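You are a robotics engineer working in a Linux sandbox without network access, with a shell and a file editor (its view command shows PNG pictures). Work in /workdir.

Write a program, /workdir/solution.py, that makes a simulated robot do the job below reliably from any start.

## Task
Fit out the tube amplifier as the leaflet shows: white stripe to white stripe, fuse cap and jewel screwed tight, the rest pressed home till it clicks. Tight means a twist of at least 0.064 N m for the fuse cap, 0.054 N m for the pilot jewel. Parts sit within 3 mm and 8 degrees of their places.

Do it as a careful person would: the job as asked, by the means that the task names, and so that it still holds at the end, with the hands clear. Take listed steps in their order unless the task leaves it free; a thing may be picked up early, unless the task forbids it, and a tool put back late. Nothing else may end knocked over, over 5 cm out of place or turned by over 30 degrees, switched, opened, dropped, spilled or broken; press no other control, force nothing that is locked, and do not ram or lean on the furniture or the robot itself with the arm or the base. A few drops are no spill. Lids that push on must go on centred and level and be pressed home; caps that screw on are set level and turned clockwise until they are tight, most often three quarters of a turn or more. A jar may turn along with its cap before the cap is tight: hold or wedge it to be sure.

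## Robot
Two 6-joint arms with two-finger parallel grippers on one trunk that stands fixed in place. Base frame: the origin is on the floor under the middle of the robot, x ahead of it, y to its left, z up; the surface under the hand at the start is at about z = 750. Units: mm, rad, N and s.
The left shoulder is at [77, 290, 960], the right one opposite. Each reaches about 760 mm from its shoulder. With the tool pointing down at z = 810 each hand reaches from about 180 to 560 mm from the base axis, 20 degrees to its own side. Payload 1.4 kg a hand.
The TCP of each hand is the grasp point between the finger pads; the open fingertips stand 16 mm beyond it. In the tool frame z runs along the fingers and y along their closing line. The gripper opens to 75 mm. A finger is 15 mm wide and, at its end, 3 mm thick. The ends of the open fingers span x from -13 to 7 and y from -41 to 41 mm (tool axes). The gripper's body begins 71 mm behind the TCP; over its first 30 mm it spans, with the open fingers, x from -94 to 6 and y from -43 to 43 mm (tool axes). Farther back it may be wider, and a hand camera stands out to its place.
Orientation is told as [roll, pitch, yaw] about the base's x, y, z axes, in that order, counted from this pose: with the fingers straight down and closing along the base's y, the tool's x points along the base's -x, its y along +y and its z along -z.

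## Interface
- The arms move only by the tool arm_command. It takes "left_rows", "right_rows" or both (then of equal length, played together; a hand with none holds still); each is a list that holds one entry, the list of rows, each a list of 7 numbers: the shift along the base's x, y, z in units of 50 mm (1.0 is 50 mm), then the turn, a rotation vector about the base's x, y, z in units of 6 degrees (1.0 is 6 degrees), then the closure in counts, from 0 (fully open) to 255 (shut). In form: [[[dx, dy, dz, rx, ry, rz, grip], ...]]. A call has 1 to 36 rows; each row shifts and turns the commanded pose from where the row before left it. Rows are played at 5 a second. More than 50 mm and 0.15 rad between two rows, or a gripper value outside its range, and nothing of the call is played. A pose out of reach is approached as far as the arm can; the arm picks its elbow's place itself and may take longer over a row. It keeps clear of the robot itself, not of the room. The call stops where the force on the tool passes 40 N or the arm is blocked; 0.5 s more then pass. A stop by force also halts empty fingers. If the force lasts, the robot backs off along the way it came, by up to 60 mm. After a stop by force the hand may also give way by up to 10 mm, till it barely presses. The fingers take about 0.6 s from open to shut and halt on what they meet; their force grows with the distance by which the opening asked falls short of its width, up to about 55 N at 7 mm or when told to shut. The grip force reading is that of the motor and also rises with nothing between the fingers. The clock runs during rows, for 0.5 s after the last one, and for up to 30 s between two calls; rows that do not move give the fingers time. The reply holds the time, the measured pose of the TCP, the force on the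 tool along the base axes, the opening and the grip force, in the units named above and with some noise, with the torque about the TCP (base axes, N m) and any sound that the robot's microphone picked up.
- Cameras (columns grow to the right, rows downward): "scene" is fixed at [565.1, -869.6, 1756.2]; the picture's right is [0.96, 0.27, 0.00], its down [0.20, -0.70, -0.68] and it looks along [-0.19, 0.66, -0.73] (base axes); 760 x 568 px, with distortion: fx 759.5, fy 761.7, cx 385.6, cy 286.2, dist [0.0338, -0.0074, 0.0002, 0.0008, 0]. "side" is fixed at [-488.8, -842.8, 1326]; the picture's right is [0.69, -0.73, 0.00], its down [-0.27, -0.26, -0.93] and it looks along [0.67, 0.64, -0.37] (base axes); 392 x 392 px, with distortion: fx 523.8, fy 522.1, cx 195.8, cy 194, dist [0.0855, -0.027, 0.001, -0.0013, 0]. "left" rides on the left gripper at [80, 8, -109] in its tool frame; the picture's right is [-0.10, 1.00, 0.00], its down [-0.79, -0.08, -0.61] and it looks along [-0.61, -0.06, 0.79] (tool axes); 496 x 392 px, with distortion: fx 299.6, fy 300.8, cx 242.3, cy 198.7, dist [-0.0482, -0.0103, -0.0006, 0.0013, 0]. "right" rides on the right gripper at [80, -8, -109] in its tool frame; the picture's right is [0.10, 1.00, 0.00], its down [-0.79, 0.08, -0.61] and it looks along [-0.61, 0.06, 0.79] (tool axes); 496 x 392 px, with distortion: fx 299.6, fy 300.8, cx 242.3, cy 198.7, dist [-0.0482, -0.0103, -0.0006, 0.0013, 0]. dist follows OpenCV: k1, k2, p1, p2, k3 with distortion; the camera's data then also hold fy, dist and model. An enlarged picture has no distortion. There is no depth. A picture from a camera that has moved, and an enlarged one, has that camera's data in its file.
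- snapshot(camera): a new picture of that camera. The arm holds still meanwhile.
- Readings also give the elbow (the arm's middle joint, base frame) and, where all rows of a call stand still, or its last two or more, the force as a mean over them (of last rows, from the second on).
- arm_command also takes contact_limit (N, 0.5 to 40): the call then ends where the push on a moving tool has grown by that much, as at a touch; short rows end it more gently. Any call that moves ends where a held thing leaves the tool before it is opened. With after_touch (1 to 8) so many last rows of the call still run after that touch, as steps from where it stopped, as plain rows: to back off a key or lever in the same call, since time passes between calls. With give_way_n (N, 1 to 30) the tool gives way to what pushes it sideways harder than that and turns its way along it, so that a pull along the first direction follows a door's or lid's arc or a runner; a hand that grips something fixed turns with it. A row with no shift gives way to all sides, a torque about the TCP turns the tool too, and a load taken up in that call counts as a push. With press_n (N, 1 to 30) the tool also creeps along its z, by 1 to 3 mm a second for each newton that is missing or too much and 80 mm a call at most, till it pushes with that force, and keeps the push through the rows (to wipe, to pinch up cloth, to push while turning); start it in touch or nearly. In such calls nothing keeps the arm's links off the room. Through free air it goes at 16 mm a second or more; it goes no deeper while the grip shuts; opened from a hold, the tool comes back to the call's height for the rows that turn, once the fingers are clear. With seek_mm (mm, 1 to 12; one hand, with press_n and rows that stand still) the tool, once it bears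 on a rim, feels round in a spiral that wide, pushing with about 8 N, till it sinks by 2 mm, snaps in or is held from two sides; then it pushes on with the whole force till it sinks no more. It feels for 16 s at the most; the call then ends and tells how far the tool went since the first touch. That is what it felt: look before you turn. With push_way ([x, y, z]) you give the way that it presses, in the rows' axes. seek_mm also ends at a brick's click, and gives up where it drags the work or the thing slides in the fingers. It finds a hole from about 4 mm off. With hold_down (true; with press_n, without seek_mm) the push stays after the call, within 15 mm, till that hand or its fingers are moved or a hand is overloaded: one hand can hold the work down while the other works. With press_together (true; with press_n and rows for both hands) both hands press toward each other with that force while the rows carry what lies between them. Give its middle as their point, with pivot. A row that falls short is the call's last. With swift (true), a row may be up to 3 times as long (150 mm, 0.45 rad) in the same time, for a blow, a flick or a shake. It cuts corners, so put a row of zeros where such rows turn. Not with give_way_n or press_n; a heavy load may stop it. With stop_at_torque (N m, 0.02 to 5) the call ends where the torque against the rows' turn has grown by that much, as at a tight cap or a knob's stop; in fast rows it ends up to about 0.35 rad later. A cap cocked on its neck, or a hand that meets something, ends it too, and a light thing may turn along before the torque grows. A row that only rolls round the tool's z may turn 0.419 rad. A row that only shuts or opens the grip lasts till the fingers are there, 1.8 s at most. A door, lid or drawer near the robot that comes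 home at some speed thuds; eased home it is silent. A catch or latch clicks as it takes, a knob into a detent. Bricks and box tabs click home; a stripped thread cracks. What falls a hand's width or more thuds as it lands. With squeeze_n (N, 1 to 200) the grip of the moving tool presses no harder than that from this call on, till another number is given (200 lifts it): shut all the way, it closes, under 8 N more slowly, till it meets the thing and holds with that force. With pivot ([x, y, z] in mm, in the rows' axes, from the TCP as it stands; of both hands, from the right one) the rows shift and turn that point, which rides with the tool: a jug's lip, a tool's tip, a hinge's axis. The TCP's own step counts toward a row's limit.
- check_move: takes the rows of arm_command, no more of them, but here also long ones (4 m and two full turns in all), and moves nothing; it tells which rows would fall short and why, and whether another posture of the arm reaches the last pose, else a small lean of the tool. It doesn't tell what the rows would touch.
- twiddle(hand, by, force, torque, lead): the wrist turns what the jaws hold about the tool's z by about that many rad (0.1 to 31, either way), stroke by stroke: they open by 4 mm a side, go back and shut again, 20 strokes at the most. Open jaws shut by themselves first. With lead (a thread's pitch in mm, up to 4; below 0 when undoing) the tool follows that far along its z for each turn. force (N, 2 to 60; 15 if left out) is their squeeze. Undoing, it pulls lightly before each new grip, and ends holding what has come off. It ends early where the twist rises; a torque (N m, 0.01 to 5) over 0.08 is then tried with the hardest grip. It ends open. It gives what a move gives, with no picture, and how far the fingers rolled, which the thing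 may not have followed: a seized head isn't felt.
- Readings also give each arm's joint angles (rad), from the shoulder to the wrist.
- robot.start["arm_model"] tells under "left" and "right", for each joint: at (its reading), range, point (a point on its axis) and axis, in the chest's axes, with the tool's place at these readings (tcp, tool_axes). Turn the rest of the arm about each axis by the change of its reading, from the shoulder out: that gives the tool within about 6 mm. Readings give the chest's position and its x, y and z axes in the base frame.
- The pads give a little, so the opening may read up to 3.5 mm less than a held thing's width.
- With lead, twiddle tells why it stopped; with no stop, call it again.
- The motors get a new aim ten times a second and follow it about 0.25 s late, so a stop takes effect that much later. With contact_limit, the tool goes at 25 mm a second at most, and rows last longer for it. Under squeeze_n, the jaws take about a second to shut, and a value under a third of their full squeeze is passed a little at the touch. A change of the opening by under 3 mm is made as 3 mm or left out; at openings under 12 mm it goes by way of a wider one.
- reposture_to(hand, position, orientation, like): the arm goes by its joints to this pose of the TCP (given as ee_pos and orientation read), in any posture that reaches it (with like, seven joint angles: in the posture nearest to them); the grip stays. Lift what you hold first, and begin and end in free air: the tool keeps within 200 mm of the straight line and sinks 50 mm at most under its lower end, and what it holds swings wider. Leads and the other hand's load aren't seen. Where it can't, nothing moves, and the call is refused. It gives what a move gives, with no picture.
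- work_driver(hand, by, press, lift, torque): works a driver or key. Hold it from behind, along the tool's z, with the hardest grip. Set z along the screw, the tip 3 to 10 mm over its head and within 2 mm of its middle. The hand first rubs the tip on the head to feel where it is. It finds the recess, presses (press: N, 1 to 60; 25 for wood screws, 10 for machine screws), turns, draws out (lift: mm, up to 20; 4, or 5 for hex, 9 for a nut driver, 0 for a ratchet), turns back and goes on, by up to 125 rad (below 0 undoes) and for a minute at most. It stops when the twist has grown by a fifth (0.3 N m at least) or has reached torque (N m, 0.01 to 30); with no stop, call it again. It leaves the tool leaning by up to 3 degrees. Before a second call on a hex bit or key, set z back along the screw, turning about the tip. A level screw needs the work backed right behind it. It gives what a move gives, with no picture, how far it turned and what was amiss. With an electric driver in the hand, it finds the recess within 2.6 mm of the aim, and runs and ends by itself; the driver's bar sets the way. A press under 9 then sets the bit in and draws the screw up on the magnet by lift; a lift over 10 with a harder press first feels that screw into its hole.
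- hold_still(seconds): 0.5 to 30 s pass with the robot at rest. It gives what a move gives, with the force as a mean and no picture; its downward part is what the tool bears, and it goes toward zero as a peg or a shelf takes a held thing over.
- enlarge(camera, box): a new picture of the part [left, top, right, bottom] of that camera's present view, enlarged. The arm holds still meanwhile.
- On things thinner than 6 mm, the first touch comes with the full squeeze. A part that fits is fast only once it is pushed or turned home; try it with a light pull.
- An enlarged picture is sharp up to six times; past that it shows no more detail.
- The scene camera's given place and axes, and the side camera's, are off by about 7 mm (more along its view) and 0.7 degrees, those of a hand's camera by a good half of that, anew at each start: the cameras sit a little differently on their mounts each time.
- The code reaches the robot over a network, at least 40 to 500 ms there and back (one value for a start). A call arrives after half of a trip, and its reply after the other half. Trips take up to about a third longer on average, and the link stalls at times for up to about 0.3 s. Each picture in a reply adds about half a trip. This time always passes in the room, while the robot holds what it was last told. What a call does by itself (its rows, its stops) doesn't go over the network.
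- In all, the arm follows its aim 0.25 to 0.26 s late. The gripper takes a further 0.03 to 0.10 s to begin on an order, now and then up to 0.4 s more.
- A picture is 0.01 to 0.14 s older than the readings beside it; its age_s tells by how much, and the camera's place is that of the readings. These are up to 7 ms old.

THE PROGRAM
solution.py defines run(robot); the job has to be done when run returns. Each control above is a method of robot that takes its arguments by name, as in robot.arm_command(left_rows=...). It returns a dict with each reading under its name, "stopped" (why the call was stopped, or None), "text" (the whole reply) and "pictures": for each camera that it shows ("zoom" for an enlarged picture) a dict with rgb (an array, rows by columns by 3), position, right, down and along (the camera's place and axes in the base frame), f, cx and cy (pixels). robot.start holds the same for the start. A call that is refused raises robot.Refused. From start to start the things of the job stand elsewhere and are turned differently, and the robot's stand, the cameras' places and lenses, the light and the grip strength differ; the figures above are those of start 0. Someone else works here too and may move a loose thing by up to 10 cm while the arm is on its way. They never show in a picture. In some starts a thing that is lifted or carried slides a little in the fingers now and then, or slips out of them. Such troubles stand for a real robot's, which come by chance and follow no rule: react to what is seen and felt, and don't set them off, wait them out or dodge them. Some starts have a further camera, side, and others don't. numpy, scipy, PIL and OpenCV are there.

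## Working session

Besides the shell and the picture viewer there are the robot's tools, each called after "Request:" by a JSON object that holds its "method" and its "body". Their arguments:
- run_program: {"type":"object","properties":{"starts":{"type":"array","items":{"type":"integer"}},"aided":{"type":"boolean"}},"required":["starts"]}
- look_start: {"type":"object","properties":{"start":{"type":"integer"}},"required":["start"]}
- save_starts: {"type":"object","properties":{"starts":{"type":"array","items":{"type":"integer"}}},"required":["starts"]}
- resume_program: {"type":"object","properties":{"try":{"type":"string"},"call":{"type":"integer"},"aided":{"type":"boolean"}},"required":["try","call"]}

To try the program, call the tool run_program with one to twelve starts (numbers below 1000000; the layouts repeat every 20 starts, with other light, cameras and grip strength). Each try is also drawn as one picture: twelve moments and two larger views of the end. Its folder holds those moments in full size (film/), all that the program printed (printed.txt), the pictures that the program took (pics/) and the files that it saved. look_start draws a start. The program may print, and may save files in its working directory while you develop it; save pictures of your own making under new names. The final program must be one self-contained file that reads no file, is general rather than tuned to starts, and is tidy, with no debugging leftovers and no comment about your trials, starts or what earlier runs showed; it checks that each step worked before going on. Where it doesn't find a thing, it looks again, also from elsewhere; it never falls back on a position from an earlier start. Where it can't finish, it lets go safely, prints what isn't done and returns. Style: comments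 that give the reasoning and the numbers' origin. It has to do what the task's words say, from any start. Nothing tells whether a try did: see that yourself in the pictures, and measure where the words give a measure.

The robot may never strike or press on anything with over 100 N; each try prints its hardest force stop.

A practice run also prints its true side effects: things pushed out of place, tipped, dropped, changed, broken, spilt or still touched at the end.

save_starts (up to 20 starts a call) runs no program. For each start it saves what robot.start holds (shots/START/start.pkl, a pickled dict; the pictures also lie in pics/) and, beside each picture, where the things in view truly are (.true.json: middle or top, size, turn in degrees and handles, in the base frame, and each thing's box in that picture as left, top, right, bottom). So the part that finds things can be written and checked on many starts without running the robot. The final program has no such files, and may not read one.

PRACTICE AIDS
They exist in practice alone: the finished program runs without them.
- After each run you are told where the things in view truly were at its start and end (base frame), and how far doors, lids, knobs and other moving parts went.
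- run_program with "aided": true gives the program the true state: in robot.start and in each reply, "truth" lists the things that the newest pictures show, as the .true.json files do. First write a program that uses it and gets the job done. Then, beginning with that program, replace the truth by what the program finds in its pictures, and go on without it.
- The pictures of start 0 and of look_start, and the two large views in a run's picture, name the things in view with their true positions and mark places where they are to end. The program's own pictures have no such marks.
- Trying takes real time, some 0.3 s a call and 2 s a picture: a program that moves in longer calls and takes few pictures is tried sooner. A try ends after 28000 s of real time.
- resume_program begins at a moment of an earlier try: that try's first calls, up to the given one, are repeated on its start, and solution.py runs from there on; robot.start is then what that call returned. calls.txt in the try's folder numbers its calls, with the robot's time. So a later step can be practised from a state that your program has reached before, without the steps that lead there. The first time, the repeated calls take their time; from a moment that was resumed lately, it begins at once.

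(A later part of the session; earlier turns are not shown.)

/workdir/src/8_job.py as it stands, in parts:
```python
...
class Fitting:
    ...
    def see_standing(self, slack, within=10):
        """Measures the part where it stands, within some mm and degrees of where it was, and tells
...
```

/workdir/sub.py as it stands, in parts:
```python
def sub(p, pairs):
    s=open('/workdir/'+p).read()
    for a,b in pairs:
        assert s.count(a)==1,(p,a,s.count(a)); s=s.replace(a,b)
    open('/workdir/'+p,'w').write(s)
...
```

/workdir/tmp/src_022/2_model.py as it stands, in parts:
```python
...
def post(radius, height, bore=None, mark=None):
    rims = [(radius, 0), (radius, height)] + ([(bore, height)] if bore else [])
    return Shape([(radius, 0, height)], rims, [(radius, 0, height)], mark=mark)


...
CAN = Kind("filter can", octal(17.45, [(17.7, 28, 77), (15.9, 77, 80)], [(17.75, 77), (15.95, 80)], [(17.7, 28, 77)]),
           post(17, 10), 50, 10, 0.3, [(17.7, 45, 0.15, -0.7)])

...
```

```bash
cd /workdir && cat src/4_arm.py src/5_bench.py src/6_hand.py
```

```text
# ---------------------------------------------------------------------------------------------
# The arm's geometry, and how far it stands from where it reads
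# ---------------------------------------------------------------------------------------------
class Linkage:
    """One arm as robot.start describes it. `base` is the robot's base in the working frame."""
    STIFFNESS = 1000.0 * np.array([80, 80, 80, 10, 10, 10])    # N mm per rad, from force against lag

    def __init__(self, start, side, base):
        model = start["arm_model"][side]
        chest = base @ pose(start["chest position"], np.array(start["chest axes"]).T)
        self.joints = [j for j, axis in enumerate(model["axis"]) if any(axis)]
        self.axes = unit(np.array(model["axis"])[self.joints]) @ chest[:3, :3].T
        self.points = carry(chest, model["point"])[self.joints]
        self.rest = np.array(model["at"])[self.joints]
        self.range = np.array(model["range"])[self.joints]
        axes = Rotation.from_matrix(np.array(model["tool_axes"]).T).as_matrix()
        self.tool = chest @ pose(model["tcp"], axes)

    def forward(self, angles):
        """The tool's pose, its change with each joint, and a point on each joint's axis."""
        chain, axes, points = np.eye(4), [], []
        for axis, point, spin in zip(self.axes, self.points, turn(self.axes * (angles - self.rest)[:, None])):
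            axes.append(chain[:3, :3] @ axis)
            points.append(carry(chain, point))
            chain = chain @ pose(point - spin @ point, spin)
        tool = chain @ self.tool
        return tool, np.c_[np.cross(axes, tool[:3, 3] - points), axes].T, np.array(points)

    def solve(self, target, start=None):
        """Joint angles for a pose, and the room (rad) that the tightest joint has left."""
        angles = self.rest if start is None else start
        scale = np.array([1, 1, 1, 200, 200, 200])                   # a hand is 200 mm long
        for _ in range(40):
            tool, jacobian, _ = self.forward(angles)
            miss, jacobian = scale * change(tool, target), scale[:, None] * jacobian
            if norm(miss) < 0.2:
                return angles, min((angles - self.range[:, 0]).min(), (self.range[:, 1] - angles).min())
            step = np.linalg.solve(jacobian.T @ jacobian + 25 * np.eye(6), jacobian.T @ miss)
            angles = angles + step * min(1, 0.4 / abs(step).max())
        return angles, -1.0

    def pushing(self, target, force, start=None):
        """The command under which the tool stays at the target while it pushes straight down.
        The joints are so soft that it lies about 3 mm lower and 3 mm nearer for each newton;
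        a command straight below the target would shove the work sideways."""
        angles = self.solve(target, start)[0]
        tool, jacobian, _ = self.forward(angles)
        return moved(target, change(tool, self.forward(angles - force * jacobian[2] / self.STIFFNESS)[0]))


class PoseError:
    """Learns the step from the tool's pose as read to its pose as seen.

    A Gaussian process: most of the step comes from the joints' zero points and from sag, which
    hold for all postures; the rest changes slowly with posture, or from move to move (play).
    """
    ZERO, SAG = 0.035, 0.02          # rad: the readings are off by 2 to 6 degrees in all
    CHASSIS = np.diag([10, 10, 8, 0, 0, 0.04])    # how far off its first placing may be
    SLOW, SPAN = spread(1.5, 0.4), 0.6           # the part that changes over so many rad
    PLAY = spread(0.5, 0.15)

    def __init__(self, linkage):
        self.linkage = linkage
        self.looks = []              # (angles, causes, step, covariance)
        self._solved = None

    def causes(self, angles):
        tool, jacobian, points = self.linkage.forward(angles)
        # A joint sags with the lever of the hand's weight about it; 300 mm is a usual lever.
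        levers = (np.cross(jacobian[3:].T, (tool[:3, 3] + points[-1]) / 2 - points) @ UP) / 300
        chassis = self.CHASSIS.copy()
        chassis[:3, 5] = chassis[5, 5] * np.cross(UP, tool[:3, 3] - self.linkage.tool[:3, 3])
        return np.c_[self.ZERO * jacobian, self.SAG * jacobian * levers, chassis]

    def shared(self, angles, causes):
        """The covariance between the step at these angles and the step at each look."""
        return np.hstack([np.zeros((6, 0))] + [
            causes @ look[1].T + self.SLOW * np.exp(-0.5 * (norm(angles - look[0]) / self.SPAN) ** 2)
            for look in self.looks])

    def add(self, angles, step, covariance):
        # A look in nearly the same posture replaces the older one.
        self.looks = [look for look in self.looks if norm(look[0] - angles) > 0.05][-59:]
        self.looks.append((angles, self.causes(angles), step, covariance))
        table = np.vstack([self.shared(*look[:2]) for look in self.looks])
        for k, look in enumerate(self.looks):
            table[6 * k:6 * k + 6, 6 * k:6 * k + 6] += look[3] + self.PLAY
        self._solved = inv(table)

    def predict(self, angles):
        """The step to expect at these joint angles, and its covariance."""
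        causes = self.causes(angles)
        covariance = causes @ causes.T + self.SLOW + self.PLAY
        if not self.looks:
            return np.zeros(6), covariance
        shared = self.shared(angles, causes)
        gain = shared @ self._solved
        return gain @ np.concatenate([look[2] for look in self.looks]), covariance - gain @ shared.T


# ---------------------------------------------------------------------------------------------
# The bench: everything below works in the chassis frame
# ---------------------------------------------------------------------------------------------
STRAIGHT_EDGES = joined([line(corners + corners[:1], 6) for corners in (DECK_CORNERS, BOARD_CORNERS)])


class Bench:
    """Where the robot stands as seen from the chassis, and what stands on chassis and board."""

    def __init__(self, chassis):
        self.base = inv(chassis)
        self.things = list(SOCKETS.values())

    def edges(self, eye, in_front=()):
        """The edges of all that stands still, as far as an eye can see them."""
        points, ways = joined([STRAIGHT_EDGES] + [outline(thing, eye) for thing in self.things])
        shown = ~hidden(points, eye, self.things + list(in_front), BLOCKS)
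        return points[shown], ways[shown]

    def solids(self, points, ignore=()):
        """For each solid on the bench: how far beside it the points are, and the height of its top."""
        yield np.zeros(len(points)), TABLE
        for low, high in BLOCKS:
            yield norm(np.maximum(np.maximum(low - points, points - high), 0)[:, :2], axis=1), high[2]
        for thing in self.things:
            if thing not in ignore:
                out = norm(points[:, :2] - thing.pose[:2, 3], axis=1)
                for radius, _, top in thing.shape.drums + thing.shape.glass:
                    yield np.maximum(out - radius, 0), thing.pose[2, 3] + top

    def gaps(self, points, ignore=()):
        """How near the points come to each solid."""
        return np.array([np.hypot(beside, np.maximum(points[:, 2] - top, 0)).min()
                         for beside, top in self.solids(points, ignore)])

    def lift(self, points, margin):
        """How far the points have to be raised to be a margin clear of everything."""
        return max(top + margin - points[beside < margin, 2].min(initial=np.inf)
                   for beside, top in self.solids(points))


def in_view(pictures, placing, points, ways):
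    """For each picture, the points of a placed model that it shows."""
    spots = carry(placing, points)
    views = []
    for picture in pictures:
        shown = (spots[:, 2] > 30) & picture.clear(picture.project(spots))
        views.append((picture, points[shown], ways[shown]))
    return views


def place_camera(pictures, camera, pivot, covariance, edges, coarse=True):
    """Corrects a camera's pose by the edges in its pictures. It gives the fit, whose step
    (about the pivot) is the camera's, and the corrected pose."""
    def edges_in_view(placing):
        points, ways = edges(pivot + inv(placing)[:3, 3])
        return in_view(pictures, placing, points - pivot, ways)

    found = fit(edges_in_view, inv(camera) @ pose(pivot), covariance, coarse)
    undone = inv(moved(np.eye(4), found.step))
    found.step = change(np.eye(4), undone)
    return found, pose(pivot) @ undone @ pose(-pivot) @ camera


def place_thing(pictures, camera, thing, covariance, others, coarse=True):
    """Corrects a thing's pose by its edges. The covariance is in the thing's own frame."""
    def edges_in_view(placing):
        placed = Thing(thing.shape, camera @ placing)
        points, ways = outline(placed, camera[:3, 3])
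        shown = ~hidden(points, camera[:3, 3], [placed, *others], BLOCKS)
        return in_view(pictures, placing, carry(inv(placed.pose), points[shown]), ways[shown] @ placed.pose[:3, :3])

    found = fit(edges_in_view, inv(camera) @ thing.pose, covariance, coarse)
    return found, thing.pose @ moved(np.eye(4), found.step)


def mark_turn(picture, camera, thing, within, others=()):
    """By how much (rad) a thing's stripe or pointer is turned from where its pose puts it, or
    None if it doesn't show within so many degrees. The marks are 1.4 to 3.6 mm wide."""
    x, z, sign = thing.shape.mark
    degrees = np.arange(-180, 180)
    points = carry(thing.pose, x * outward(np.radians(degrees)) + z * UP)
    pixels = picture.project(carry(inv(camera), points))
    tone = sign * np.log(picture.at(cv2.GaussianBlur(picture.rgb, (0, 0), 1.5), pixels).min(1) + 8)
    shown = picture.clear(pixels) & ~hidden(points, camera[:3, 3], [thing, *others], BLOCKS)
    flank = int(np.degrees(3.8 / abs(x)))
    contrast = tone - np.maximum(np.roll(tone, flank), np.roll(tone, -flank))
    contrast *= shown & np.roll(shown, flank) & np.roll(shown, -flank) & (abs(degrees) <= within + flank)
    peak = np.argmax(contrast)
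    near = peak + np.arange(-flank, flank + 1)
    # A mark's contrast is 1 to 2, a glint's up to 0.5. A mark that is partly hidden reads askew.
    if contrast[peak] < 0.65 or not shown[(peak + np.array([-1.5, 1.5]) * flank).astype(int) % 360].all():
        return None
    return np.radians(near[contrast[near % 360] > contrast[peak] / 2].mean() - 180)


# ---------------------------------------------------------------------------------------------
# One hand with its camera
# ---------------------------------------------------------------------------------------------
class Hand:
    def __init__(self, robot, bench, side):
        self.robot, self.bench, self.side = robot, bench, side
        self.reply = robot.start
        self.linkage = Linkage(robot.start, side, bench.base)
        self.error = PoseError(self.linkage)
        self.last_look = None                    # (joint angles, what the learnt error missed there)
        self.blind = 0                           # looks in a row that failed
        self.aim = self.read                     # the commanded pose, which the arm trails
        self.trail = np.zeros(6)                 # by how much it does so in free air, on average
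        self.closure = 0
        self.clicked = False
        self.held = None                         # a Thing whose pose is in the tool frame
        camera = Picture(robot.start["pictures"][side]).told
        self.mount = inv(self.read) @ bench.base @ camera

    # --- readings ---
    def reading(self, name):
        return np.array(self.reply[f"{self.side}_{name}"], float)

    @property
    def angles(self):
        return self.reading("joint angles")[self.linkage.joints]

    @property
    def read(self):
        axes = Rotation.from_euler("xyz", self.reading("orientation")).as_matrix() @ FINGERS_DOWN
        return self.bench.base @ pose(self.reading("ee_pos"), axes)

    def offset(self, angles):
        """The step from read to true pose. Near the last look, that look counts in full."""
        step = self.error.predict(angles)[0]
        if self.last_look:
            step = step + self.last_look[1] * np.exp(-0.5 * (norm(angles - self.last_look[0]) / 0.3) ** 2)
        return step

    @property
    def tool(self):
        """The best estimate of the tool's true pose."""
        return moved(self.read, self.offset(self.angles))

    @property
    def camera(self):
        return self.tool @ self.mount

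    @property
    def part(self):
        """The best estimate of the held part's true pose."""
        return self.tool @ self.held.pose

    def aim_for(self, goal):
        """What the tool's pose will read when it truly is at the goal."""
        angles = self.linkage.solve(moved(goal, -self.offset(self.angles)), self.angles)[0]
        return moved(goal, -self.offset(angles))

    def command_for(self, goal, force=0.0):
        """The command under which the tool stands at the goal and pushes down with a force."""
        return moved(self.linkage.pushing(self.aim_for(goal), force, self.angles), self.trail)

    def room(self, goal, force=0.0):
        """How far (rad) the tightest joint stays from its limit at a goal."""
        aim = self.aim_for(goal)
        return self.linkage.solve(self.linkage.pushing(aim, force) if force else aim)[1]

    def clear_of_body(self, aims):
        """Asks the robot whether the command can be led through poses without meeting its body."""
        rows = [self.row(change(start, end)) for start, end in zip([self.aim] + aims, aims)]
        return "robot's body" not in self.robot.check_move(**{f"{self.side}_rows": [rows]})["text"]

    # --- moving ---
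    def row(self, step):
        shift, spin = np.reshape(step, (2, 3)) @ self.bench.base[:3, :3]
        return [*(shift / 50).tolist(), *(spin / np.radians(6)).tolist(), self.closure]

    def steer(self, aims, speed=150.0, rest=1, **options):
        """Leads the command through poses at a speed (mm/s; a turn counts with a 300 mm lever).
        It gives why it was stopped, or None."""
        rows, lag = [], change(self.read, self.aim)
        for aim in aims:
            step = change(self.aim, aim)
            count = int(max(1, np.ceil(max(norm(step[:3]), 300 * norm(step[3:])) / (0.2 * speed))))
            rows += [self.row(step / count)] * count
            self.aim = aim
        rows += [self.row(np.zeros(6))] * rest
        for first in range(0, len(rows), 36):
            self.reply = self.robot.arm_command(**{f"{self.side}_rows": [rows[first:first + 36]]}, **options)
            self.clicked |= any(sound in str(self.reply.get("heard")) for sound in ("snap", "click"))
            if self.reply["stopped"]:                    # the command is set back to the pose as read
                self.aim = self.read
                return self.reply["stopped"]
            if "out of reach" in self.reply["text"]:     # the command stays as far as it got
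                self.aim = moved(self.read, lag)
                return "out of reach"
        return None

    def glide(self, aims, speed=150.0):
        """Steers where nothing should be in the way."""
        stop = self.steer(aims, speed)
        if stop:
            raise Trouble(f"the {self.side} arm was stopped on its way ({stop})")

    def set_opening(self, width, **options):
        self.closure = int(np.clip(round(255 * (1 - width / 75)), 0, 255))
        self.steer([], rest=2, **options)

    def go(self, goal, within=5.0, speed=150.0, tries=4):
        """Moves the tool to a pose. Friction leaves the arm short of each command by a few mm,
        so what is left over is commanded again."""
        for _ in range(tries):
            step = change(self.read, self.aim_for(goal))
            if max(norm(step[:3]), 80 * norm(step[3:])) < within:
                return
            self.glide([moved(self.aim, step)], speed)
            self.trail += 0.4 * (change(self.read, self.aim) - self.trail)

    def route(self, start, goal, points):
        """Poses that lead from above the start to above the goal in an arch, with the points
        (tool frame) 15 mm clear of all things."""
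        step = change(start, goal)
        shares = np.linspace(0, 1, 2 + int(norm(step[:2]) / 15 + norm(step[3:]) / 0.15))
        poses = [moved(start, share * step) for share in shares]
        lifts = np.array([max(0, self.bench.lift(carry(each, points), 15)) for each in poses])
        lifts = maximum_filter1d(lifts, 3)       # also between the poses
        corners = [0]
        while corners[-1] < len(poses) - 1:      # a string pulled taut over the heights
            here = corners[-1]
            slopes = (lifts[here + 1:] - lifts[here]) / (shares[here + 1:] - shares[here])
            corners.append(len(poses) - 1 - np.argmax(slopes[::-1] > slopes.max() - 1e-6))
        return [raised(poses[k], lifts[k]) for k in corners]

    def travel(self, goal):
        """Goes to a pose, or as low over it as is clear, over the things on the bench. A held
        part may slide down on the way, so it is carried higher as far as the reach allows."""
        if abs(heading(self.tool) - heading(goal)) > 160:        # the wrist can't turn the back way round
            self.travel(pose(self.tool[:3, 3], attitude(10, 0)))
        for slide in (20, 10, 0):
            load = [surface(self.held, slide)] if self.held else []
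            way = self.route(self.tool, goal, np.vstack([gripper(self.reading("opening"))] + load))
            if all(self.room(each) > 0.1 for each in way):
                break
        self.go(way[0], 6, speed=80, tries=2)
        self.glide([raised(self.aim_for(each), 3) for each in way[1:]], 180)     # the arm sags by 3 mm

    # --- seeing ---
    def picture(self, about=None, width=100.0):
        """The camera's whole view, or an enlargement of so many mm about a point (tool frame)."""
        if about is None:
            picture = Picture(self.robot.snapshot(camera=self.side)["pictures"][self.side])
        else:
            whole = Picture(self.robot.start["pictures"][self.side])
            spot = carry(inv(self.mount), about)
            half = np.minimum(whole.size / whole.size[0] * whole.focal[0] * width / 2 / spot[2], whole.size / 2 - 1)
            middle = np.clip(whole.project(spot), half, whole.size - 1 - half)
            box = np.rint(np.r_[middle - half, middle + half]).astype(int).tolist()
            picture = Picture(self.robot.enlarge(camera=self.side, box=box)["pictures"]["zoom"])
        body = [(x, y, -58) for x in (6, -94) for y in (-70, 70)]
        for corners in fingers(np.vstack([FINGER_FAR, FINGER_NEAR, FINGER_ROOT]), self.reading("opening")) + [body]:
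            picture.cover(carry(inv(self.mount), corners))
        return picture

    def look(self, about=None, width=100.0):
        """Takes pictures, finds the tool's true pose from the bench's edges in them, and gives them."""
        self.steer([])                           # the arm creeps for a moment after a move
        pictures = [self.picture()]
        if about is not None:
            pictures.append(self.picture(carry(inv(self.tool), about), width))
        guess, covariance = self.tool, 2 * self.error.predict(self.angles)[1]
        in_front = [Thing(self.held.shape, guess @ self.held.pose)] if self.held else []
        found, camera = place_camera(pictures, guess @ self.mount, guess[:3, 3], covariance,
                                     lambda eye: self.bench.edges(eye, in_front))
        # Clutter alone confirms up to half of the edges; so poor a fit may only bear out the guess.
        good = found.count > 100 and found.share > (0.4 if norm(found.step[:3]) < 3 else 0.58)
        self.blind = 0 if good else self.blind + 1
        if self.blind >= 3:
            raise Trouble(f"the {self.side} camera does not find the chassis")
        if good:
            step = change(self.read, camera @ inv(self.mount))
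            self.error.add(self.angles, step, inv(found.information / 4 + inv(4 * covariance)))
            self.last_look = self.angles, step - self.error.predict(self.angles)[0]
        return pictures

    def calibrate(self):
        """Finds how the camera sits on the gripper from the fingers' outline. The mount is told
        only to about 4 mm and 0.4 degrees; several openings tell depth from sideways shift."""
        edges = joined([line(FINGER_FAR, 2), line(FINGER_NEAR, 2)])
        shots = []
        for width in (18, 45, 75):
            self.set_opening(width)
            points = np.vstack(fingers(edges[0], self.reading("opening")))
            ways = np.vstack(fingers(edges[1], 0))
            for picture in (self.picture(), self.picture((0, 0, 0), width + 50)):
                picture.covered[:] = 0
                shots.append((picture, points - self.mount[:3, 3], ways))
        found = fit(lambda placing: [in_view([picture], placing, points, ways)[0] for picture, points, ways in shots],
                    inv(self.mount) @ pose(self.mount[:3, 3]), spread(4, 0.35))
        if found.share < 0.5:
            raise Trouble(f"the {self.side} camera does not show its fingers clearly")
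        lens = pose(self.mount[:3, 3])
        self.mount = lens @ inv(moved(np.eye(4), found.step)) @ inv(lens) @ self.mount
```

```bash
cd /workdir && cat src/7_find.py src/9_run.py
```

```text
# ---------------------------------------------------------------------------------------------
# Finding the chassis and the parts
# ---------------------------------------------------------------------------------------------
BOARD_TOP = 760.0                                # base frame: a 10 mm board on the table at 750
SIGHT = 280.0                                    # farther to a camera's side, parts hide each other


def placings_at(spots, angles=0.0):
    """Upright poses at these spots, turned by these angles."""
    placings = np.tile(np.eye(4), (len(spots), 1, 1))
    placings[:, :3, :3], placings[:, :3, 3] = turn(np.outer(angles, UP)), spots
    return placings


def best_apart(spots, costs, distance, count):
    """The indices of the cheapest spots that lie a distance apart."""
    costs, chosen = np.array(costs), []
    while len(chosen) < count and np.isfinite(costs.min()):
        chosen.append(costs.argmin())
        costs[norm(spots - spots[chosen[-1]], axis=1) < distance] = np.inf
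    return chosen


def find_chassis(picture):
    """The chassis' pose in the base frame, or None. Its edges are tried at all places within
    the arms' reach, lying more or less across; the best few are then fitted."""
    bench, eye = Bench(np.eye(4)), picture.told[:3, 3]
    x, y, yaw = np.mgrid[200:620:12, -300:301:12, -0.7:0.71:0.05].reshape(3, -1)
    placings = placings_at(np.c_[x, y, 0 * x + BOARD_TOP], yaw)
    points, ways = bench.edges(eye - placings[:, :3, 3].mean(0))
    thin = slice(None, None, len(points) // 150)
    costs = np.concatenate([mismatch(picture, inv(picture.told) @ some, points[thin], ways[thin], 12)
                            for some in np.array_split(placings, 100)])
    share, seen = 0, None
    for placing in placings[best_apart(np.c_[x, y, 400 * yaw], costs, 30, 4)]:
        found = fit(lambda guess: in_view([picture], guess, *bench.edges(inv(guess)[:3, 3])),
                    inv(picture.told) @ placing, spread(10, 3))
        if found.share > share:
            share, seen = found.share, placing @ moved(np.eye(4), found.step)
    if share < 0.58:                             # clutter alone confirms up to half of the edges
        return None
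    # The table is level: what the chassis seems to lean is the camera's error.
    level = turn(change(np.eye(4), seen)[5] * UP)
    return pose(eye + level @ seen[:3, :3].T @ (seen[:3, 3] - eye), level)


def tints(picture, camera, spots):
    """The picture's lightness and redness, counted from those of the board at these spots."""
    logs = np.log(cv2.GaussianBlur(picture.rgb, (0, 0), 0.8) + 5)
    layer = np.dstack([logs.mean(2), logs[..., 0] - logs[..., 2]])
    pixels = picture.project(carry(inv(camera), spots))
    return layer - np.median(picture.at(layer, pixels[picture.clear(pixels)]), axis=0)


def likeness(picture, camera, tint, kind, spots, others):
    """How much the picture looks like a part of this kind, by edges and by colour, at each of
    some spots close together: 0 to 1, or NaN where a good deal of it would be out of sight."""
    middle, eye = spots.mean(0), camera[:3, 3]
    unseen = np.full(len(spots), np.nan)
    if norm(middle[:2] - eye[:2]) > SIGHT:
        return unseen
    thing = Thing(kind.from_afar, pose(middle))
    points, ways = outline(thing, eye)
    shown = ~hidden(points, eye, [thing])
    points, ways = points[shown][::3] - middle, ways[shown][::3]
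    in_sight = picture.clear(picture.project(carry(inv(camera), spots[:, None] + points)))
    in_sight &= ~hidden(points + middle, eye, others, BLOCKS)
    like = 1 - mismatch(picture, inv(camera) @ placings_at(spots), points, ways, 4)
    for radius, height, *paint in kind.paint:
        ring = circle(radius, height)[0]
        ring = ring[~hidden(ring + middle, eye, [thing, *others], BLOCKS)]
        if len(ring) < 4:                        # from right above, a band doesn't show
            return unseen
        pixels = picture.project(carry(inv(camera), spots[:, None] + ring))
        # Shade changes the lightness more than the redness; print and glints spoil some points.
        misses = norm((picture.at(tint, pixels) - paint) / (1.0, 0.6), axis=2)
        like *= np.exp(-np.percentile(misses, 40, axis=1) ** 2 / 0.5)
    return np.where(in_sight.mean(1) > 0.7, like, np.nan)


def tiles_around(anywhere):
    """Spots 2.5 mm apart where a part could stand, in squares of 30 mm: on the board beside
    the chassis, or anywhere on board, deck and table up to 10 cm from the parts' end of it."""
    square, margin = np.mgrid[0:30:2.5, 0:30:2.5, 0:1].reshape(3, -1).T, 90 * anywhere
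    for x in range(-105 - margin, 105 + margin, 30):
        for y in range(-375 - margin, 375 + margin, 30):
            tile = square + (x, y, TABLE)
            for low, high in BLOCKS:
                tile[((tile > low - 2) & (tile < high + 2))[:, :2].all(1), 2] = high[2]
            tile = tile[tile[:, 2] <= DECK * anywhere]
            if len(tile):
                yield tile


def find_parts(views, wanted, known, misses, anywhere=False):
    """Finds parts of the wanted kinds among the known things; a view is a picture and its
    camera's pose. Each kind is tried at each spot. Then the best match claims its spot, and the
    others are judged anew with that part in the way, and so on."""
    layers = [tints(*view, np.vstack(list(tiles_around(False)))) for view in views]

    def match(kind, spots, others):
        likes = np.array([likeness(*view, tint, kind, spots, others) for view, tint in zip(views, layers)])
        misled = sum(norm(spots - miss.pose[:3, 3], axis=1) < 6 for miss in misses if miss.kind.name == kind.name)
        # Two views count for more than one. What misled twice is not believed again.
        return np.nansum(likes, axis=0) / (np.isfinite(likes).sum(0) + 0.2) * (misled < 2)

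    def free(spots, kind, others):
        return np.all([norm(spots[:, :2] - other.pose[:2, 3], axis=1) > kind.shape.radius + other.shape.radius - 5
                       for other in others], axis=0)

    tiles, candidates, parts = list(tiles_around(anywhere)), [], []
    spots = np.vstack(tiles)
    for kind in dict.fromkeys(wanted):
        likes = np.concatenate([match(kind, tile, []) for tile in tiles]) * free(spots, kind, known)
        candidates += [Thing(kind.from_afar, pose(spots[k]), kind)
                       for k in best_apart(spots, -likes, 15, wanted.count(kind) + 4) if likes[k] > 0.15]
    near = np.mgrid[-1.6:2:0.8, -1.6:2:0.8, 0:1].reshape(3, -1).T
    while candidates:
        likes = [match(part.kind, part.pose[:3, 3] + near, known + parts).max() for part in candidates]
        best = candidates.pop(int(np.argmax(likes)))
        if max(likes) < 0.33:
            break
        if free(best.pose[None, :3, 3], best.kind, known + parts) and confirm(views, best, known + parts):
            parts.append(best)
        candidates = [part for part in candidates
                      if sum(other.kind is part.kind for other in parts) < wanted.count(part.kind)]
    for part in parts:                           # once more, now that it is known what hides what
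        confirm(views, part, [other for other in known + parts if other is not part])
    return [replace(part, shape=part.kind.standing) for part in parts]


def confirm(views, part, others):
    """Fits a part's edges in each view and puts it at the mean place. False if none fits."""
    fits = [place_thing([picture], camera, part, spread((3, 3, 0.1), 0.05), others)
            for picture, camera in views if norm(part.pose[:2, 3] - camera[:2, 3]) < SIGHT]
    fits = [(found.count * found.share ** 4, seen[:2, 3]) for found, seen in fits
            if found.share > 0.55 and found.count > 40]
    if fits:
        weights, spots = zip(*fits)
        part.pose[:2, 3] = np.average(spots, 0, weights)
    return bool(fits)


# ---------------------------------------------------------------------------------------------
# The whole job
# ---------------------------------------------------------------------------------------------
def locate_chassis(robot):
    """What the cameras agree on. If none shows the chassis, the hands look from 50 mm aside."""
    shots = robot.start["pictures"]
    for aside in (None, (-1, 0), (1, 0), (0, 1), (0, -1)):
        if aside:
            there, back = ([[[way * aside[0], way * aside[1], 0, 0, 0, 0, 0]] * 2] for way in (0.5, -0.5))
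            robot.arm_command(left_rows=there, right_rows=there)
            shots = {name: robot.snapshot(camera=name)["pictures"][name] for name in shots}
            robot.arm_command(left_rows=back, right_rows=back)
        seen = [find_chassis(Picture(shot)) for shot in shots.values()]
        steps = [change(np.eye(4), chassis) for chassis in seen if chassis is not None]
        if steps:
            return moved(np.eye(4), np.median(steps, axis=0))
    raise Trouble("no camera shows the chassis")


class Job:
    # Where the left hand looks from (x, y, z, tilt, yaw): at the chassis, and at its end of the
    # board. The right hand's places are their mirror images. A hand waits at the first viewpoint.
    OVERVIEWS = ((-110, 130, 240, 0, 0), (-80, 150, 210, 5, 0), (-70, 170, 210, 5, -25))
    VIEWPOINTS = ((-65, 275, 195, 3, 0), (10, 280, 180, 10, 0), (-70, 235, 190, 10, 30), (-40, 320, 190, 5, -20))

    def __init__(self, robot, todo):
        self.todo = todo
        self.bench = Bench(locate_chassis(robot))
        self.hands = [Hand(robot, self.bench, side) for side in ("left", "right")]
        self.busy = None                         # the hand that is not at its waiting place

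    def send(self, hand, viewpoint):
        x, y, z, tilt, yaw = viewpoint
        side = 1 if hand.side == "left" else -1
        hand.travel(pose((x, side * y, z), attitude(tilt, side * yaw)))

    def use(self, hand):
        """Only one hand is over the chassis at a time."""
        if self.busy and self.busy is not hand:
            self.send(self.busy, self.VIEWPOINTS[0])
        self.busy = hand

    def look_from(self, viewpoints, askew):
        views = []
        for hand in self.hands:
            self.use(hand)
            hand.set_opening(75)
            for viewpoint in viewpoints:
                self.send(hand, np.add(viewpoint, (0, -askew, 0, 0, askew)))
                views.append((hand.look()[0], hand.camera))
        return views

    def survey(self, askew=0, misses=()):
        """Finds the parts that are still to be fitted. Those that don't stand ready on the board
        were moved or have slipped: they are sought all round, with or without their rings."""
        wanted, views = [kind for kind, _ in self.todo], self.look_from(self.VIEWPOINTS, askew)
        fixed = [thing for thing in self.bench.things if not thing.kind]
        parts = find_parts(views, wanted, fixed, misses)
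        for part in parts:
            wanted.remove(part.kind)
        if wanted:
            views += self.look_from(self.OVERVIEWS, askew)
            on_chassis = [thing for thing in fixed if thing.pose[2, 3] > 0]
            parts += find_parts(views, [kind.bare for kind in wanted], on_chassis + parts, misses, anywhere=True)
        self.bench.things = fixed + parts

    def choose(self, kind, socket):
        """The easiest part of a kind, for the hand on its side or else for the other one."""
        parts = [thing for thing in self.bench.things if thing.kind in (kind, kind.bare)]
        for far in (False, True):
            costs = {}
            for part in parts:
                option = Fitting(self.hands[int((part.pose[1, 3] < 0) != far)], part, socket)
                self.use(option.hand)
                costs[option] = option.plan()
            if min(costs.values(), default=np.inf) < np.inf:
                return min(costs, key=costs.get)
        raise Trouble(f"no {kind.name} is in sight and within reach")

    def fit_next(self):
        """Fits the leaflet's next part. If it can't be brought, the bench is looked over anew."""
        kind, name = self.todo[0]
        misses = []                              # parts that were seen, but could not be taken
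        for askew in (0, 12, -12, 6, -6, None):
            fitting = None
            try:
                fitting = self.choose(kind, SOCKETS[name])
                self.use(fitting.hand)
                fitting.bring()
                break
            except Trouble as trouble:
                if askew is None:
                    raise
                print(f"Looking again, as {trouble}.")
                if fitting and fitting.part in self.bench.things:
                    misses.append(fitting.part)
                self.survey(askew, misses)
        fitting.fasten()
        self.todo.pop(0)

    def run(self):
        try:
            for hand in self.hands:
                hand.calibrate()
                for viewpoint in self.OVERVIEWS:
                    if not hand.last_look:
                        self.send(hand, viewpoint)
                        hand.look()
            self.survey()
            while self.todo:
                self.fit_next()
        finally:
            self.use(None)


def run(robot):
    todo = list(LEAFLET)
    try:
        Job(robot, todo).run()
    except (Trouble, robot.Refused) as trouble:
        print(f"Stopped, as {trouble}.")
    if todo:
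        print("Not done: " + "; ".join(f"{kind.name} ({name})" for kind, name in todo))
    else:
        print("All parts are fitted.")
```

```bash
cd /workdir && cat src/8_job.py
```

```text
# ---------------------------------------------------------------------------------------------
# Fitting one part
# ---------------------------------------------------------------------------------------------
def grasp(part, tilt, yaw):
    """The tool's pose for a part that stands upright. Its axis crosses the middle of the pads'
    ends, 8 mm beyond the TCP."""
    tool = pose(axes=attitude(tilt, yaw)) @ pose((0, 0, -8))
    lowest = carry(tool, [(6, 0, TIP), (-5, 0, TIP)])[:, 2].min()
    return pose(part.pose[:3, 3] + (part.kind.tips - lowest) * UP) @ tool


def spun(matrix, angle):
    """The pose turned about its own z."""
    return matrix @ pose(axes=turn(angle * UP))


class Fitting:
    """Takes one part from the board and makes it fast on its socket."""
    # Fingers slip at about 1.1 times their squeeze, and a push is stopped at 40 N.
    SQUEEZE = {"click": 45, "thread": 40, "loose": 20}
    PUSHES = (4, 10, 15, 20, 24, 28, 32, 36, 40)
    TWIST = 0.1                # N m beyond the wrist's friction; 0.064 and 0.054 are asked for
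    TWIST_AT_REST = 0.07       # the pads creep, so a twist fades once the wrist stands still

    def __init__(self, hand, part, socket):
        self.hand, self.bench, self.part, self.kind = hand, hand.bench, part, part.kind
        self.socket = socket
        self.goal = socket.pose                  # the part's place, as if it stood on the deck
        self.width = 2 * self.kind.shape.radius
        self.over = self.kind.shape.height - self.kind.tips + 12     # this far up, the fingers are clear of it
        self.tilt = self.yaw = None              # the tool's attitude at the part, in degrees
        self.swing = None                        # rad: how a part without a mark is turned on the way
        self.spare = None                        # how much wider than the part the fingers open
        self.ring = None                         # the part's ring, once it is empty

    @property
    def grip(self):
        return grasp(self.part, self.tilt, self.yaw)

    def astride(self, height, yaw, tilt=None):
        """The grasp on the part where it stands in its socket."""
        seated = Thing(self.kind.shape, raised(self.socket.pose, height), self.kind)
        return grasp(seated, self.tilt if tilt is None else tilt, yaw)

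    def place(self, height):
        """The tool's pose that holds the part upright with its foot so high over the goal."""
        return raised(self.goal, height) @ inv(self.hand.held.pose)

    @property
    def foot(self):
        return self.hand.part[2, 3] - self.goal[2, 3]

    @property
    def heading(self):
        return heading(self.hand.tool)

    @property
    def approach(self):
        """The foot's height at which the part meets the first thing on its way down."""
        tops = [thing.pose[2, 3] + thing.shape.height - DECK for thing in self.bench.things
                if thing is not self.socket and norm(thing.pose[:2, 3] - self.socket.pose[:2, 3]) < 5]
        return max(tops + [self.kind.mouth])

    # --- planning ---
    def rate(self, tool, thing, spare, least):
        """What speaks against a pose of the tool at a thing: little room, and a poor view."""
        gaps = self.bench.gaps(carry(tool, gripper(self.width + spare)), [thing])
        if gaps.min() < least:
            return np.inf
        eye = (raised(tool, 15) @ self.hand.mount)[:3, 3]
        others = [other for other in self.bench.things if norm(other.pose[:2, 3] - thing.pose[:2, 3]) > 5]
        unseen = hidden(carry(thing.pose, circle(12, 14)[0]), eye, others, BLOCKS).mean()
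        return 10 * np.exp(-gaps / 3).sum() + 3 * unseen

    def options(self, spare, least, tight):
        """(cost, tilt, yaw at the part, yaw at the socket), cheapest first. A part with a mark
        turns by just what the mark is off. A threaded one may turn freely, but is best carried
        with the tool upright, as it is screwed. In a tight spot, all else is tried too."""
        mark, thread = self.kind.shape.mark, self.kind.fixing == "thread"
        off = np.degrees(change(self.goal, self.part.pose)[5]) if mark else 0
        yaws, options = range(-120, 121, 15), []
        for tilt in (0,) if thread and not tight else (0, 10, 15, 20, 25, 30, 35, 40):
            takes = {yaw: self.rate(grasp(self.part, tilt, yaw), self.part, spare, least) for yaw in yaws}
            leaves = {yaw: self.rate(self.astride(self.kind.seat, yaw - off, tilt), self.socket, 10, least)
                      for yaw in yaws}
            for first in yaws:
                for last in yaws if not mark and (thread or tight) else [first]:
                    # At a tilt of 18 degrees the camera has the best view of a part's foot. A
                    # stripe shows only from the front.
                    cost = takes[first] + leaves[last] + 0.03 * abs(tilt - 18) + 0.003 * (abs(first) + abs(last))
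                    cost += 0.03 * abs(first - last) + (0.05 * max(0, abs(last) - 50) if mark else 0)
                    options.append((cost, tilt, first, last - off))
        return sorted(option for option in options if option[0] < np.inf)

    def plan(self):
        """Chooses the cheapest option that the arm reaches all the way, and gives its cost."""
        hand, kind = self.hand, self.kind

        @cache
        def takes(tilt, yaw):
            return hand.room(grasp(self.part, tilt, yaw)) > 0.1

        @cache
        def leaves(tilt, yaw):
            tool, force = self.astride(kind.seat, yaw, tilt), self.PUSHES[-1 if kind.fixing == "click" else 0]
            above = raised(tool, kind.shape.height)
            # The command for a hard push lies far toward the robot, and it too has to be in reach.
            return (hand.room(tool, force) > 0.05 and hand.room(above) > 0.1
                    and hand.clear_of_body([hand.aim_for(above), hand.command_for(tool, force)]))

        for self.spare, least, tight in ((14, 2.5, False), (8, 1.0, True)):
            for cost, self.tilt, self.yaw, last in self.options(self.spare, least, tight):
                if takes(self.tilt, self.yaw) and leaves(self.tilt, last):
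                    held = Thing(kind.shape, inv(self.grip) @ self.part.pose)
                    points = np.vstack([gripper(self.width), surface(held)])
                    way = hand.route(self.grip, self.astride(self.approach + 15, last), points)
                    if all(hand.room(each) > 0.1 for each in way):
                        self.swing = 0 if kind.shape.mark else np.radians(last - self.yaw)
                        return cost + 100 * tight
        return np.inf

    # --- seeing ---
    def look_at(self, matrix):
        """A look with a close-up of the part, as if it had this pose."""
        height = self.kind.shape.height
        return self.hand.look(carry(matrix, 0.4 * height * UP), 0.8 * height + 45)

    def others(self):
        return [thing for thing in self.bench.things if thing is not self.part]

    def see_standing(self, slack, within=10):
        """Measures the part where it stands, within some mm and degrees of where it was, and tells
        whether its mark showed. Flutes tell the turn finely; a pointer then only says which is which."""
        part, flutes = self.part, self.kind.shape.flutes
        pictures = self.look_at(part.pose)
        covariance = spread((slack, slack, 0.15), (0.1, 0.1, 4 * slack if flutes else 0.1))
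        found, seen = place_thing(pictures, self.hand.camera, part, covariance, self.others())
        if found.share < 0.4:
            raise Trouble(f"the {self.kind.name} is not where it stood")
        part.pose = spun(pose((*seen[:2, 3], part.pose[2, 3]), part.pose[:3, :3]), found.step[5] * bool(flutes))
        turned = self.kind.shape.mark and mark_turn(pictures[1], self.hand.camera, part, within, self.others())
        if turned:
            pitch = 2 * np.pi / flutes if flutes else 1e-3
            part.pose = spun(part.pose, pitch * round(turned / pitch))
        return turned is not None

    def see_held(self, resting_at=None):
        """Measures how the part sits in the fingers. One view tells its distance poorly, so a
        slide is taken only if it explains the pictures much better. Where the part rests on
        something, its height is known, and with that its distance."""
        hand = self.hand
        pictures = self.look_at(hand.part)
        if hand.reading("opening") < self.width - 4:
            raise Trouble(f"the {self.kind.name} slipped out of the fingers")
        guess = Thing(self.kind.shape, hand.part)
        near, far = spread(0.6, (0.8, 0.8, 0.1)), spread((2.5, 2.5, 6), (4, 4, 0.1))
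        if resting_at is not None:
            guess.pose, near = raised(guess.pose, resting_at - self.foot), spread((1.5, 1.5, 0.25), (1.5, 1.5, 0.1))
        fits = [place_thing(pictures, hand.camera, guess, covariance, self.others(), coarse)
                for covariance, coarse in ((near, False), (far, True))]
        found, seen = fits[int(fits[1][0].share > fits[0][0].share + 0.18)]
        if found.share > 0.35:
            hand.held.pose = inv(hand.tool) @ seen

    # --- doing ---
    def shut(self, squeeze=None):
        self.hand.set_opening(0, squeeze_n=squeeze or self.SQUEEZE[self.kind.fixing])
        if abs(self.hand.reading("opening") - self.width + 1) > 3:
            raise Trouble(f"the fingers did not close on the {self.kind.name}")

    def hover(self):
        """Goes over the part and sees that it is still there. A mark that doesn't show is sought
        from steeper above and from other sides; if it stands turned, the grasp is planned anew."""
        hand, planned = self.hand, self.part.pose
        hand.set_opening(self.width + self.spare)
        views = [(self.tilt, self.yaw)] + [(15, self.yaw + aside) for aside in (0, 45, 90, -45, -90)]
        for attempt, view in enumerate(views):
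            tool = raised(grasp(self.part, *view), self.over)
            if not attempt or hand.room(tool) > 0.15:
                hand.travel(tool)
                if self.see_standing(3, 180) or not self.kind.shape.mark:
                    break
        else:
            raise Trouble(f"the {self.kind.name}'s mark does not show")
        step = change(planned, self.part.pose)
        if attempt or norm(step[:2]) > 2.5 or abs(step[5]) > np.radians(6):
            if self.plan() == np.inf:
                raise Trouble(f"the {self.kind.name} is out of reach as it stands")
            hand.set_opening(self.width + self.spare)
            hand.travel(raised(self.grip, self.over))
            hand.look()

    def take(self):
        hand, part = self.hand, self.part
        self.hover()
        hand.go(raised(self.grip, self.over), 3)
        self.see_standing(1)
        hand.go(raised(self.grip, self.over - 6), 1.5)
        hand.go(self.grip, 1.5, speed=60)
        self.see_standing(0.5)
        hand.go(self.grip, 1.2, speed=60)
        self.shut()
        self.see_standing(0.7)
        part.pose = spun(part.pose, -self.swing)
        hand.held = Thing(self.kind.shape, inv(hand.tool) @ part.pose)
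        self.bench.things.remove(part)
        if self.kind.ring:
            self.ring = Thing(self.kind.ring, part.pose)
            self.bench.things.append(self.ring)
        hand.glide([raised(hand.aim, 25)], 50)

    def come_down(self, height):
        """Lines the part up just over a height. It sinks in short steps and is corrected on the
        way: a joint that turns back first has to cross 2 to 3 mm of friction and play."""
        hand = self.hand
        for above, look in ((12, True), (9, False), (6.5, False), (4.5, True), (3, False), (1.8, False)):
            if above < 12 and self.foot < height + above + 0.5:
                above = max(self.foot - height - 0.5, 1.0)
            hand.go(self.place(height + above), 0.4, speed=50, tries=1)
            if look:
                self.see_held()

    def enter(self, mouth):
        """Gets the part past a rim at this height. The play is only about 0.4 mm, less than the
        arm can aim to, so the part mostly lands on the rim first."""
        hand = self.hand
        for _ in range(6):
            self.come_down(mouth)
            hand.glide([raised(hand.aim, mouth - 3 - self.foot)], 15)
            if self.feel(mouth):
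                return
            self.see_held(resting_at=mouth)
            hand.glide([hand.command_for(self.place(mouth + 14))], 40)
        raise Trouble(f"the {self.kind.name} does not go in")

    def feel(self, mouth):
        """Draws the part to and fro over the rim, and tells whether it dropped in. Each stroke
        leads from where it is through the next spot of a spiral about its place. The wrist is
        so soft that the part sticks even under a push of 1.5 N: the command has to reach beyond
        the spot, and that reach is adapted so that the part passes the spot by 1.5 mm."""
        hand, reach, bias, way = self.hand, 3.0, np.zeros(3), np.zeros(3)
        for stroke in range(14):
            if self.foot < mouth - 1.5:
                break
            spot = 0.3 * np.sqrt(stroke) * outward(2.4 * stroke)     # the golden angle fills a disc evenly
            miss = (self.goal[:3, 3] + spot - hand.part[:3, 3]) * (1, 1, 0)
            reach = np.clip(reach + 0.7 * (1.5 + miss @ way), 2, 10)
            way, bias = unit(miss), bias + 0.3 * miss
            hand.glide([pose(spot + bias + reach * way) @ hand.command_for(self.place(mouth), 1.5)], 20)
        return self.foot < mouth - 1.5

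    def push(self, height, *forces):
        """Leads the push on a part at this height through these forces."""
        return self.hand.steer([self.hand.command_for(self.place(height), force) for force in forces], 50)

    def press(self):
        """Pushes harder step by step until the part clicks, and eases off again. The links bend
        by about 0.3 mm for each newton; a part that reads farther off is slipping."""
        hand, seat = self.hand, self.kind.seat
        for attempt in range(3):
            if attempt:                          # a harder grip, and a wiggle in case it is jammed
                self.regrip(seat + 1, self.heading, squeeze=200)
                middle = hand.command_for(self.place(seat), 8)
                hand.glide([pose(5 * way) @ middle for way in outward(np.arange(16) * np.pi / 4)], 40)
            for force in self.PUSHES:
                stop = self.push(seat, force)
                aside = norm(hand.part[:2, 3] - self.goal[:2, 3])
                if hand.clicked or stop or aside > 4 + 0.4 * force or self.foot < seat - 4 - 0.3 * force:
                    break
            self.push(seat, *np.arange(0 if stop else force - 6, 0, -6), 0)
            if hand.clicked:
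                return
        raise Trouble(f"the {self.kind.name} did not click")

    def roll(self, height, yaw, force=0, **options):
        """Turns the upright tool about the socket's axis. The readings' error changes with the
        wrist's angle, so the way is led through a pose every 8 degrees."""
        hand = self.hand
        way = np.linspace((self.heading, force), (yaw, 0), 2 + int(abs(yaw - self.heading) / 8))[1:]
        return hand.steer([hand.command_for(self.astride(height, each), push) for each, push in way], 220, **options)

    def regrip(self, height, yaw, squeeze=None):
        """Lets go of the part in its socket and takes hold of it anew."""
        hand = self.hand
        hand.held = None
        hand.set_opening(self.width + 12)
        if abs(yaw - self.heading) > 10:
            self.roll(height, yaw)
        if norm(hand.angles - hand.last_look[0]) > 0.15:
            hand.look()
        hand.go(self.astride(height, yaw), 1.2)
        self.shut(squeeze)
        hand.held = Thing(self.kind.shape, inv(hand.tool) @ raised(self.goal, height))

    def screw(self):
        """Clockwise strokes until the twist stops one, and the next one too as soon as it starts.
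        After a stop the wrist springs back by up to 20 degrees, which loosens the part, so a plain
        turn of twice that comes last. In it the fingers slip, at 0.2 to 0.4 N m and so before
        they can strip the thread. The twist that is left then shows that the part held."""
        hand, height = self.hand, self.kind.seat + 1.5

        def free(yaw):
            tool = self.astride(height, yaw, 0)
            return hand.room(tool) > 0.12 and self.bench.gaps(carry(tool, gripper(self.width + 12))).min() > 2

        stretches = [list(yaws) for clear, yaws in groupby(range(75, -106, -15), free) if clear]
        stroke = max(stretches, key=len, default=[])
        if len(stroke) < 4:
            raise Trouble(f"there is no room to turn the {self.kind.name}")
        first, last = stroke[0], stroke[-1]
        if self.tilt or not last + 10 < self.heading < first + 20:
            self.let_go()
            self.tilt = 0
            hand.travel(raised(self.astride(height, first), self.over))
            hand.look()
            self.regrip(height, first)
        snug = False
        for _ in range(20):
            stop = self.roll(height, last, 2.5, stop_at_torque=self.TWIST) or ""
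            if snug and "torque" in stop and self.heading > first - 30:
                self.roll(height, max(last, self.heading - 40))
                if hand.reading("wrist_torque")[2] > self.TWIST_AT_REST:
                    return
            snug = "torque" in stop
            self.regrip(height, first)
        raise Trouble(f"the {self.kind.name} does not get tight")

    def let_go(self):
        hand = self.hand
        hand.held = None
        hand.set_opening(self.width + 10)
        hand.steer([raised(hand.aim, self.over + 3)], 50)

    def put_back(self):
        """Stands the part where it came from or, failing that, on what is under it."""
        hand, rim = self.hand, self.kind.ring.height if self.ring else 0
        self.socket, self.goal = None, self.part.pose
        try:
            hand.travel(self.place(rim + 15))
            hand.look()
            if self.ring:
                self.enter(rim)
                self.bench.things.remove(self.ring)
            else:
                self.come_down(0)
            self.push(0, 2, 0)
            self.bench.things.append(self.part)
        except Trouble:
            drop = self.bench.lift(surface(Thing(self.kind.shape, hand.part)), 0.5)
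            hand.steer([raised(hand.aim, drop - 3)], 40)
        self.let_go()

    def check(self):
        """Looks, if need be twice, whether the part sits where it should."""
        seated = Thing(self.kind.shape, raised(self.goal, self.kind.seat))
        others = self.others()
        self.bench.things.append(seated)
        for _ in range(2):
            pictures = self.look_at(seated.pose)
            found, _ = place_thing(pictures, self.hand.camera, seated, spread((0.4, 0.4, 3), 0.5), others)
            turned = self.kind.shape.mark and mark_turn(pictures[1], self.hand.camera, seated, 30, others)
            if found.share > 0.3 and norm(found.step[:3]) < 2 and abs(turned or 0) < np.radians(10):
                return
            self.hand.steer([raised(self.hand.aim, 20)])
        raise Trouble(f"the {self.kind.name} does not sit at its place")

    def bring(self):
        """Takes the part and gets it into its socket. If that fails, it is stood back."""
        hand = self.hand
        try:
            self.take()
            hand.travel(self.place(self.approach + 15))
            self.see_held()
            hand.clicked = False
            if self.approach > self.kind.mouth:
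                self.come_down(self.approach)
            self.enter(self.kind.mouth)
        except Trouble:
            if hand.held and hand.reading("opening") > self.width - 4:
                self.put_back()
            else:
                self.let_go()
            raise

    def fasten(self):
        """Makes the part fast, and lets go of it whether that works or not."""
        try:
            if self.kind.fixing == "click":
                self.press()
            elif self.kind.fixing == "thread":
                self.push(self.kind.seat + 2, 4)
                self.screw()
            else:
                self.push(self.kind.seat, 4, 0)
        finally:
            self.let_go()
        self.check()
```

```bash
cd /workdir && cp -r src tmp/src_025 && python3 - <<'E'
from sub import sub
sub('src/8_job.py',[("        hand.go(self.grip, 1.5, speed=60)\n        self.see_standing(0.5)","        hand.go(self.grip, 1.5, speed=60, tries=1)       # just once, in case a finger lands on the part\n        self.see_standing(0.5)")])
sub('src/2_model.py',[("post(17, 10), 50, 10, 0.3, [(17.7, 45, 0.15, -0.7)])","post(17, 10), 36, 10, 0.3, [(17.7, 45, 0.15, -0.7)])")])
E
cat t2.py; ./build.sh && python3 t2.py; cat st6.py; python3 st6.py 025 | tail -40
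```

```text
from sv import *
import pickle, time
st = pickle.load(open('shots/0/start.pkl', 'rb'))
class R:
    start = st
    def check_move(**k): return {'text': ''}
def job():
    j = Job.__new__(Job); j.bench = Bench(pose((392, -20, 759.8))); j.hands = [Hand(R, j.bench, s) for s in ('left', 'right')]
    j.bench.things += true_parts(); j.use = lambda h: None; return j
def done(j, f):
    j.bench.things.remove(f.part); j.bench.things.append(Thing(f.kind.shape, raised(f.goal, f.kind.seat)))
    if f.kind.ring: j.bench.things.append(Thing(f.kind.ring, f.part.pose))
if __name__ == '__main__':
  j = job()
  for kind, name in LEAFLET:
    t = time.time(); f = j.choose(kind, SOCKETS[name]); t = time.time() - t
    g = lambda tool, th, sp: round(np.sort(j.bench.gaps(carry(tool, gripper(f.width + sp)), [th]))[0], 1)
    L = f.astride(kind.seat, f.yaw + np.degrees(f.swing))
    print(kind.name, name, f.hand.side, f.part.pose[:2, 3], f.tilt, f.yaw, round(np.degrees(f.swing)), f.spare, 'cost', round(f.plan(), 2), 'gaps', g(f.grip, f.part, f.spare), g(L, f.socket, 10), round(t, 1), 's')
    done(j, f)
fuse fuse holder left [ -4. 215.] 30 0 0 14 cost 0.44 gaps 15.2 25.3 1.2 s
fuse cap fuse holder left [-64. 215.] 0 60 0 14 cost 2.08 gaps 7.0 14.1 0.2 s
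jewel pilot lamp left [-64. 277.] 0 -45 0 14 cost 6.17 gaps 4.0 4.2 0.2 s
knob volume right [ -64. -339.] 20 0 0 14 cost 3.98 gaps 4.0 6.4 3.9 s
knob treble right [ -64. -277.] 20 0 0 14 cost 4.01 gaps 4.0 6.4 2.5 s
knob bass right [ -64. -215.] 20 15 0 14 cost 4.12 gaps 4.0 6.4 1.3 s
preamp tube V1 right [   0. -339.] 20 -15 0 14 cost 0.26 gaps 20.9 14.1 3.9 s
preamp tube V2 right [   0. -277.] 20 0 0 14 cost 0.07 gaps 25.2 25.2 2.6 s
preamp tube V3 right [   0. -215.] 20 0 0 14 cost 0.08 gaps 21.0 25.2 1.3 s
shield V1 right [  64. -339.] 20 0 0 14 cost 0.97 gaps 18.6 9.3 3.9 s
shield V2 right [  64. -277.] 20 0 0 14 cost 0.85 gaps 18.6 9.3 2.6 s
shield V3 right [  64. -215.] 20 15 0 14 cost 1.04 gaps 17.8 9.3 1.4 s
power tube outer black socket left [ 62. 339.] 25 -45 0 14 cost 0.69 gaps 16.2 17.2 3.1 s
power tube inner black socket left [ 62. 277.] 20 -15 0 14 cost 0.55 gaps 10.1 18.3 1.5 s
filter can blue socket left [ -4. 339.] 20 0 0 14 cost 0.13 gaps 36.0 16.6 1.4 s
rectifier brown socket left [ 62. 215.] 20 -30 0 14 cost 1.35 gaps 14.8 7.3 1.4 s
import re,glob,sys,numpy as np
V=lambda s:np.array([float(x) for x in s.split()])
for d in sorted(sum([glob.glob(f'runs/{int(a):03d}_start*') for a in sys.argv[1:]],[])):
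    for p in open(d+'/dev.txt').read().split('=====')[1:]:
        name=re.match(r' (.*?) (left|right)',p)[1]
        F=re.findall(r'#(\d+) place_thing/see_held step \[(.*?)\].*share (\S+)',p)
        for a,b in zip(F[::2],F[1::2]):
            far=float(b[2])>float(a[2])+0.18; c=b if far else a; v=V(c[1])
            if far or np.linalg.norm(v[:3])>1.5 or np.abs(v[3:]).max()>1.5 or float(c[2])<0.45: print(d[5:],name,c[0],'FAR' if far else 'near',v.round(1),a[2],b[2],'' if far else V(b[1]).round(1))
025_start78 shield 781 FAR [ 1.6  0.4 -1.1  0.7 -2.6  0. ] 0.66 0.95 
025_start78 rectifier 1001 FAR [  0.8  -0.3 -10.3   1.    1.    0. ] 0.44 0.84 
025_start83 filter can 998 FAR [-0.5 -0.4 -8.  -0.2  1.9 -0. ] 0.43 0.85 
025_start87 power tube 859 near [-0.9  0.2  0.5  0.6  1.7 -0. ] 0.77 0.86 [-1.2  0.1  0.6  0.4  2.2 -0. ]
```

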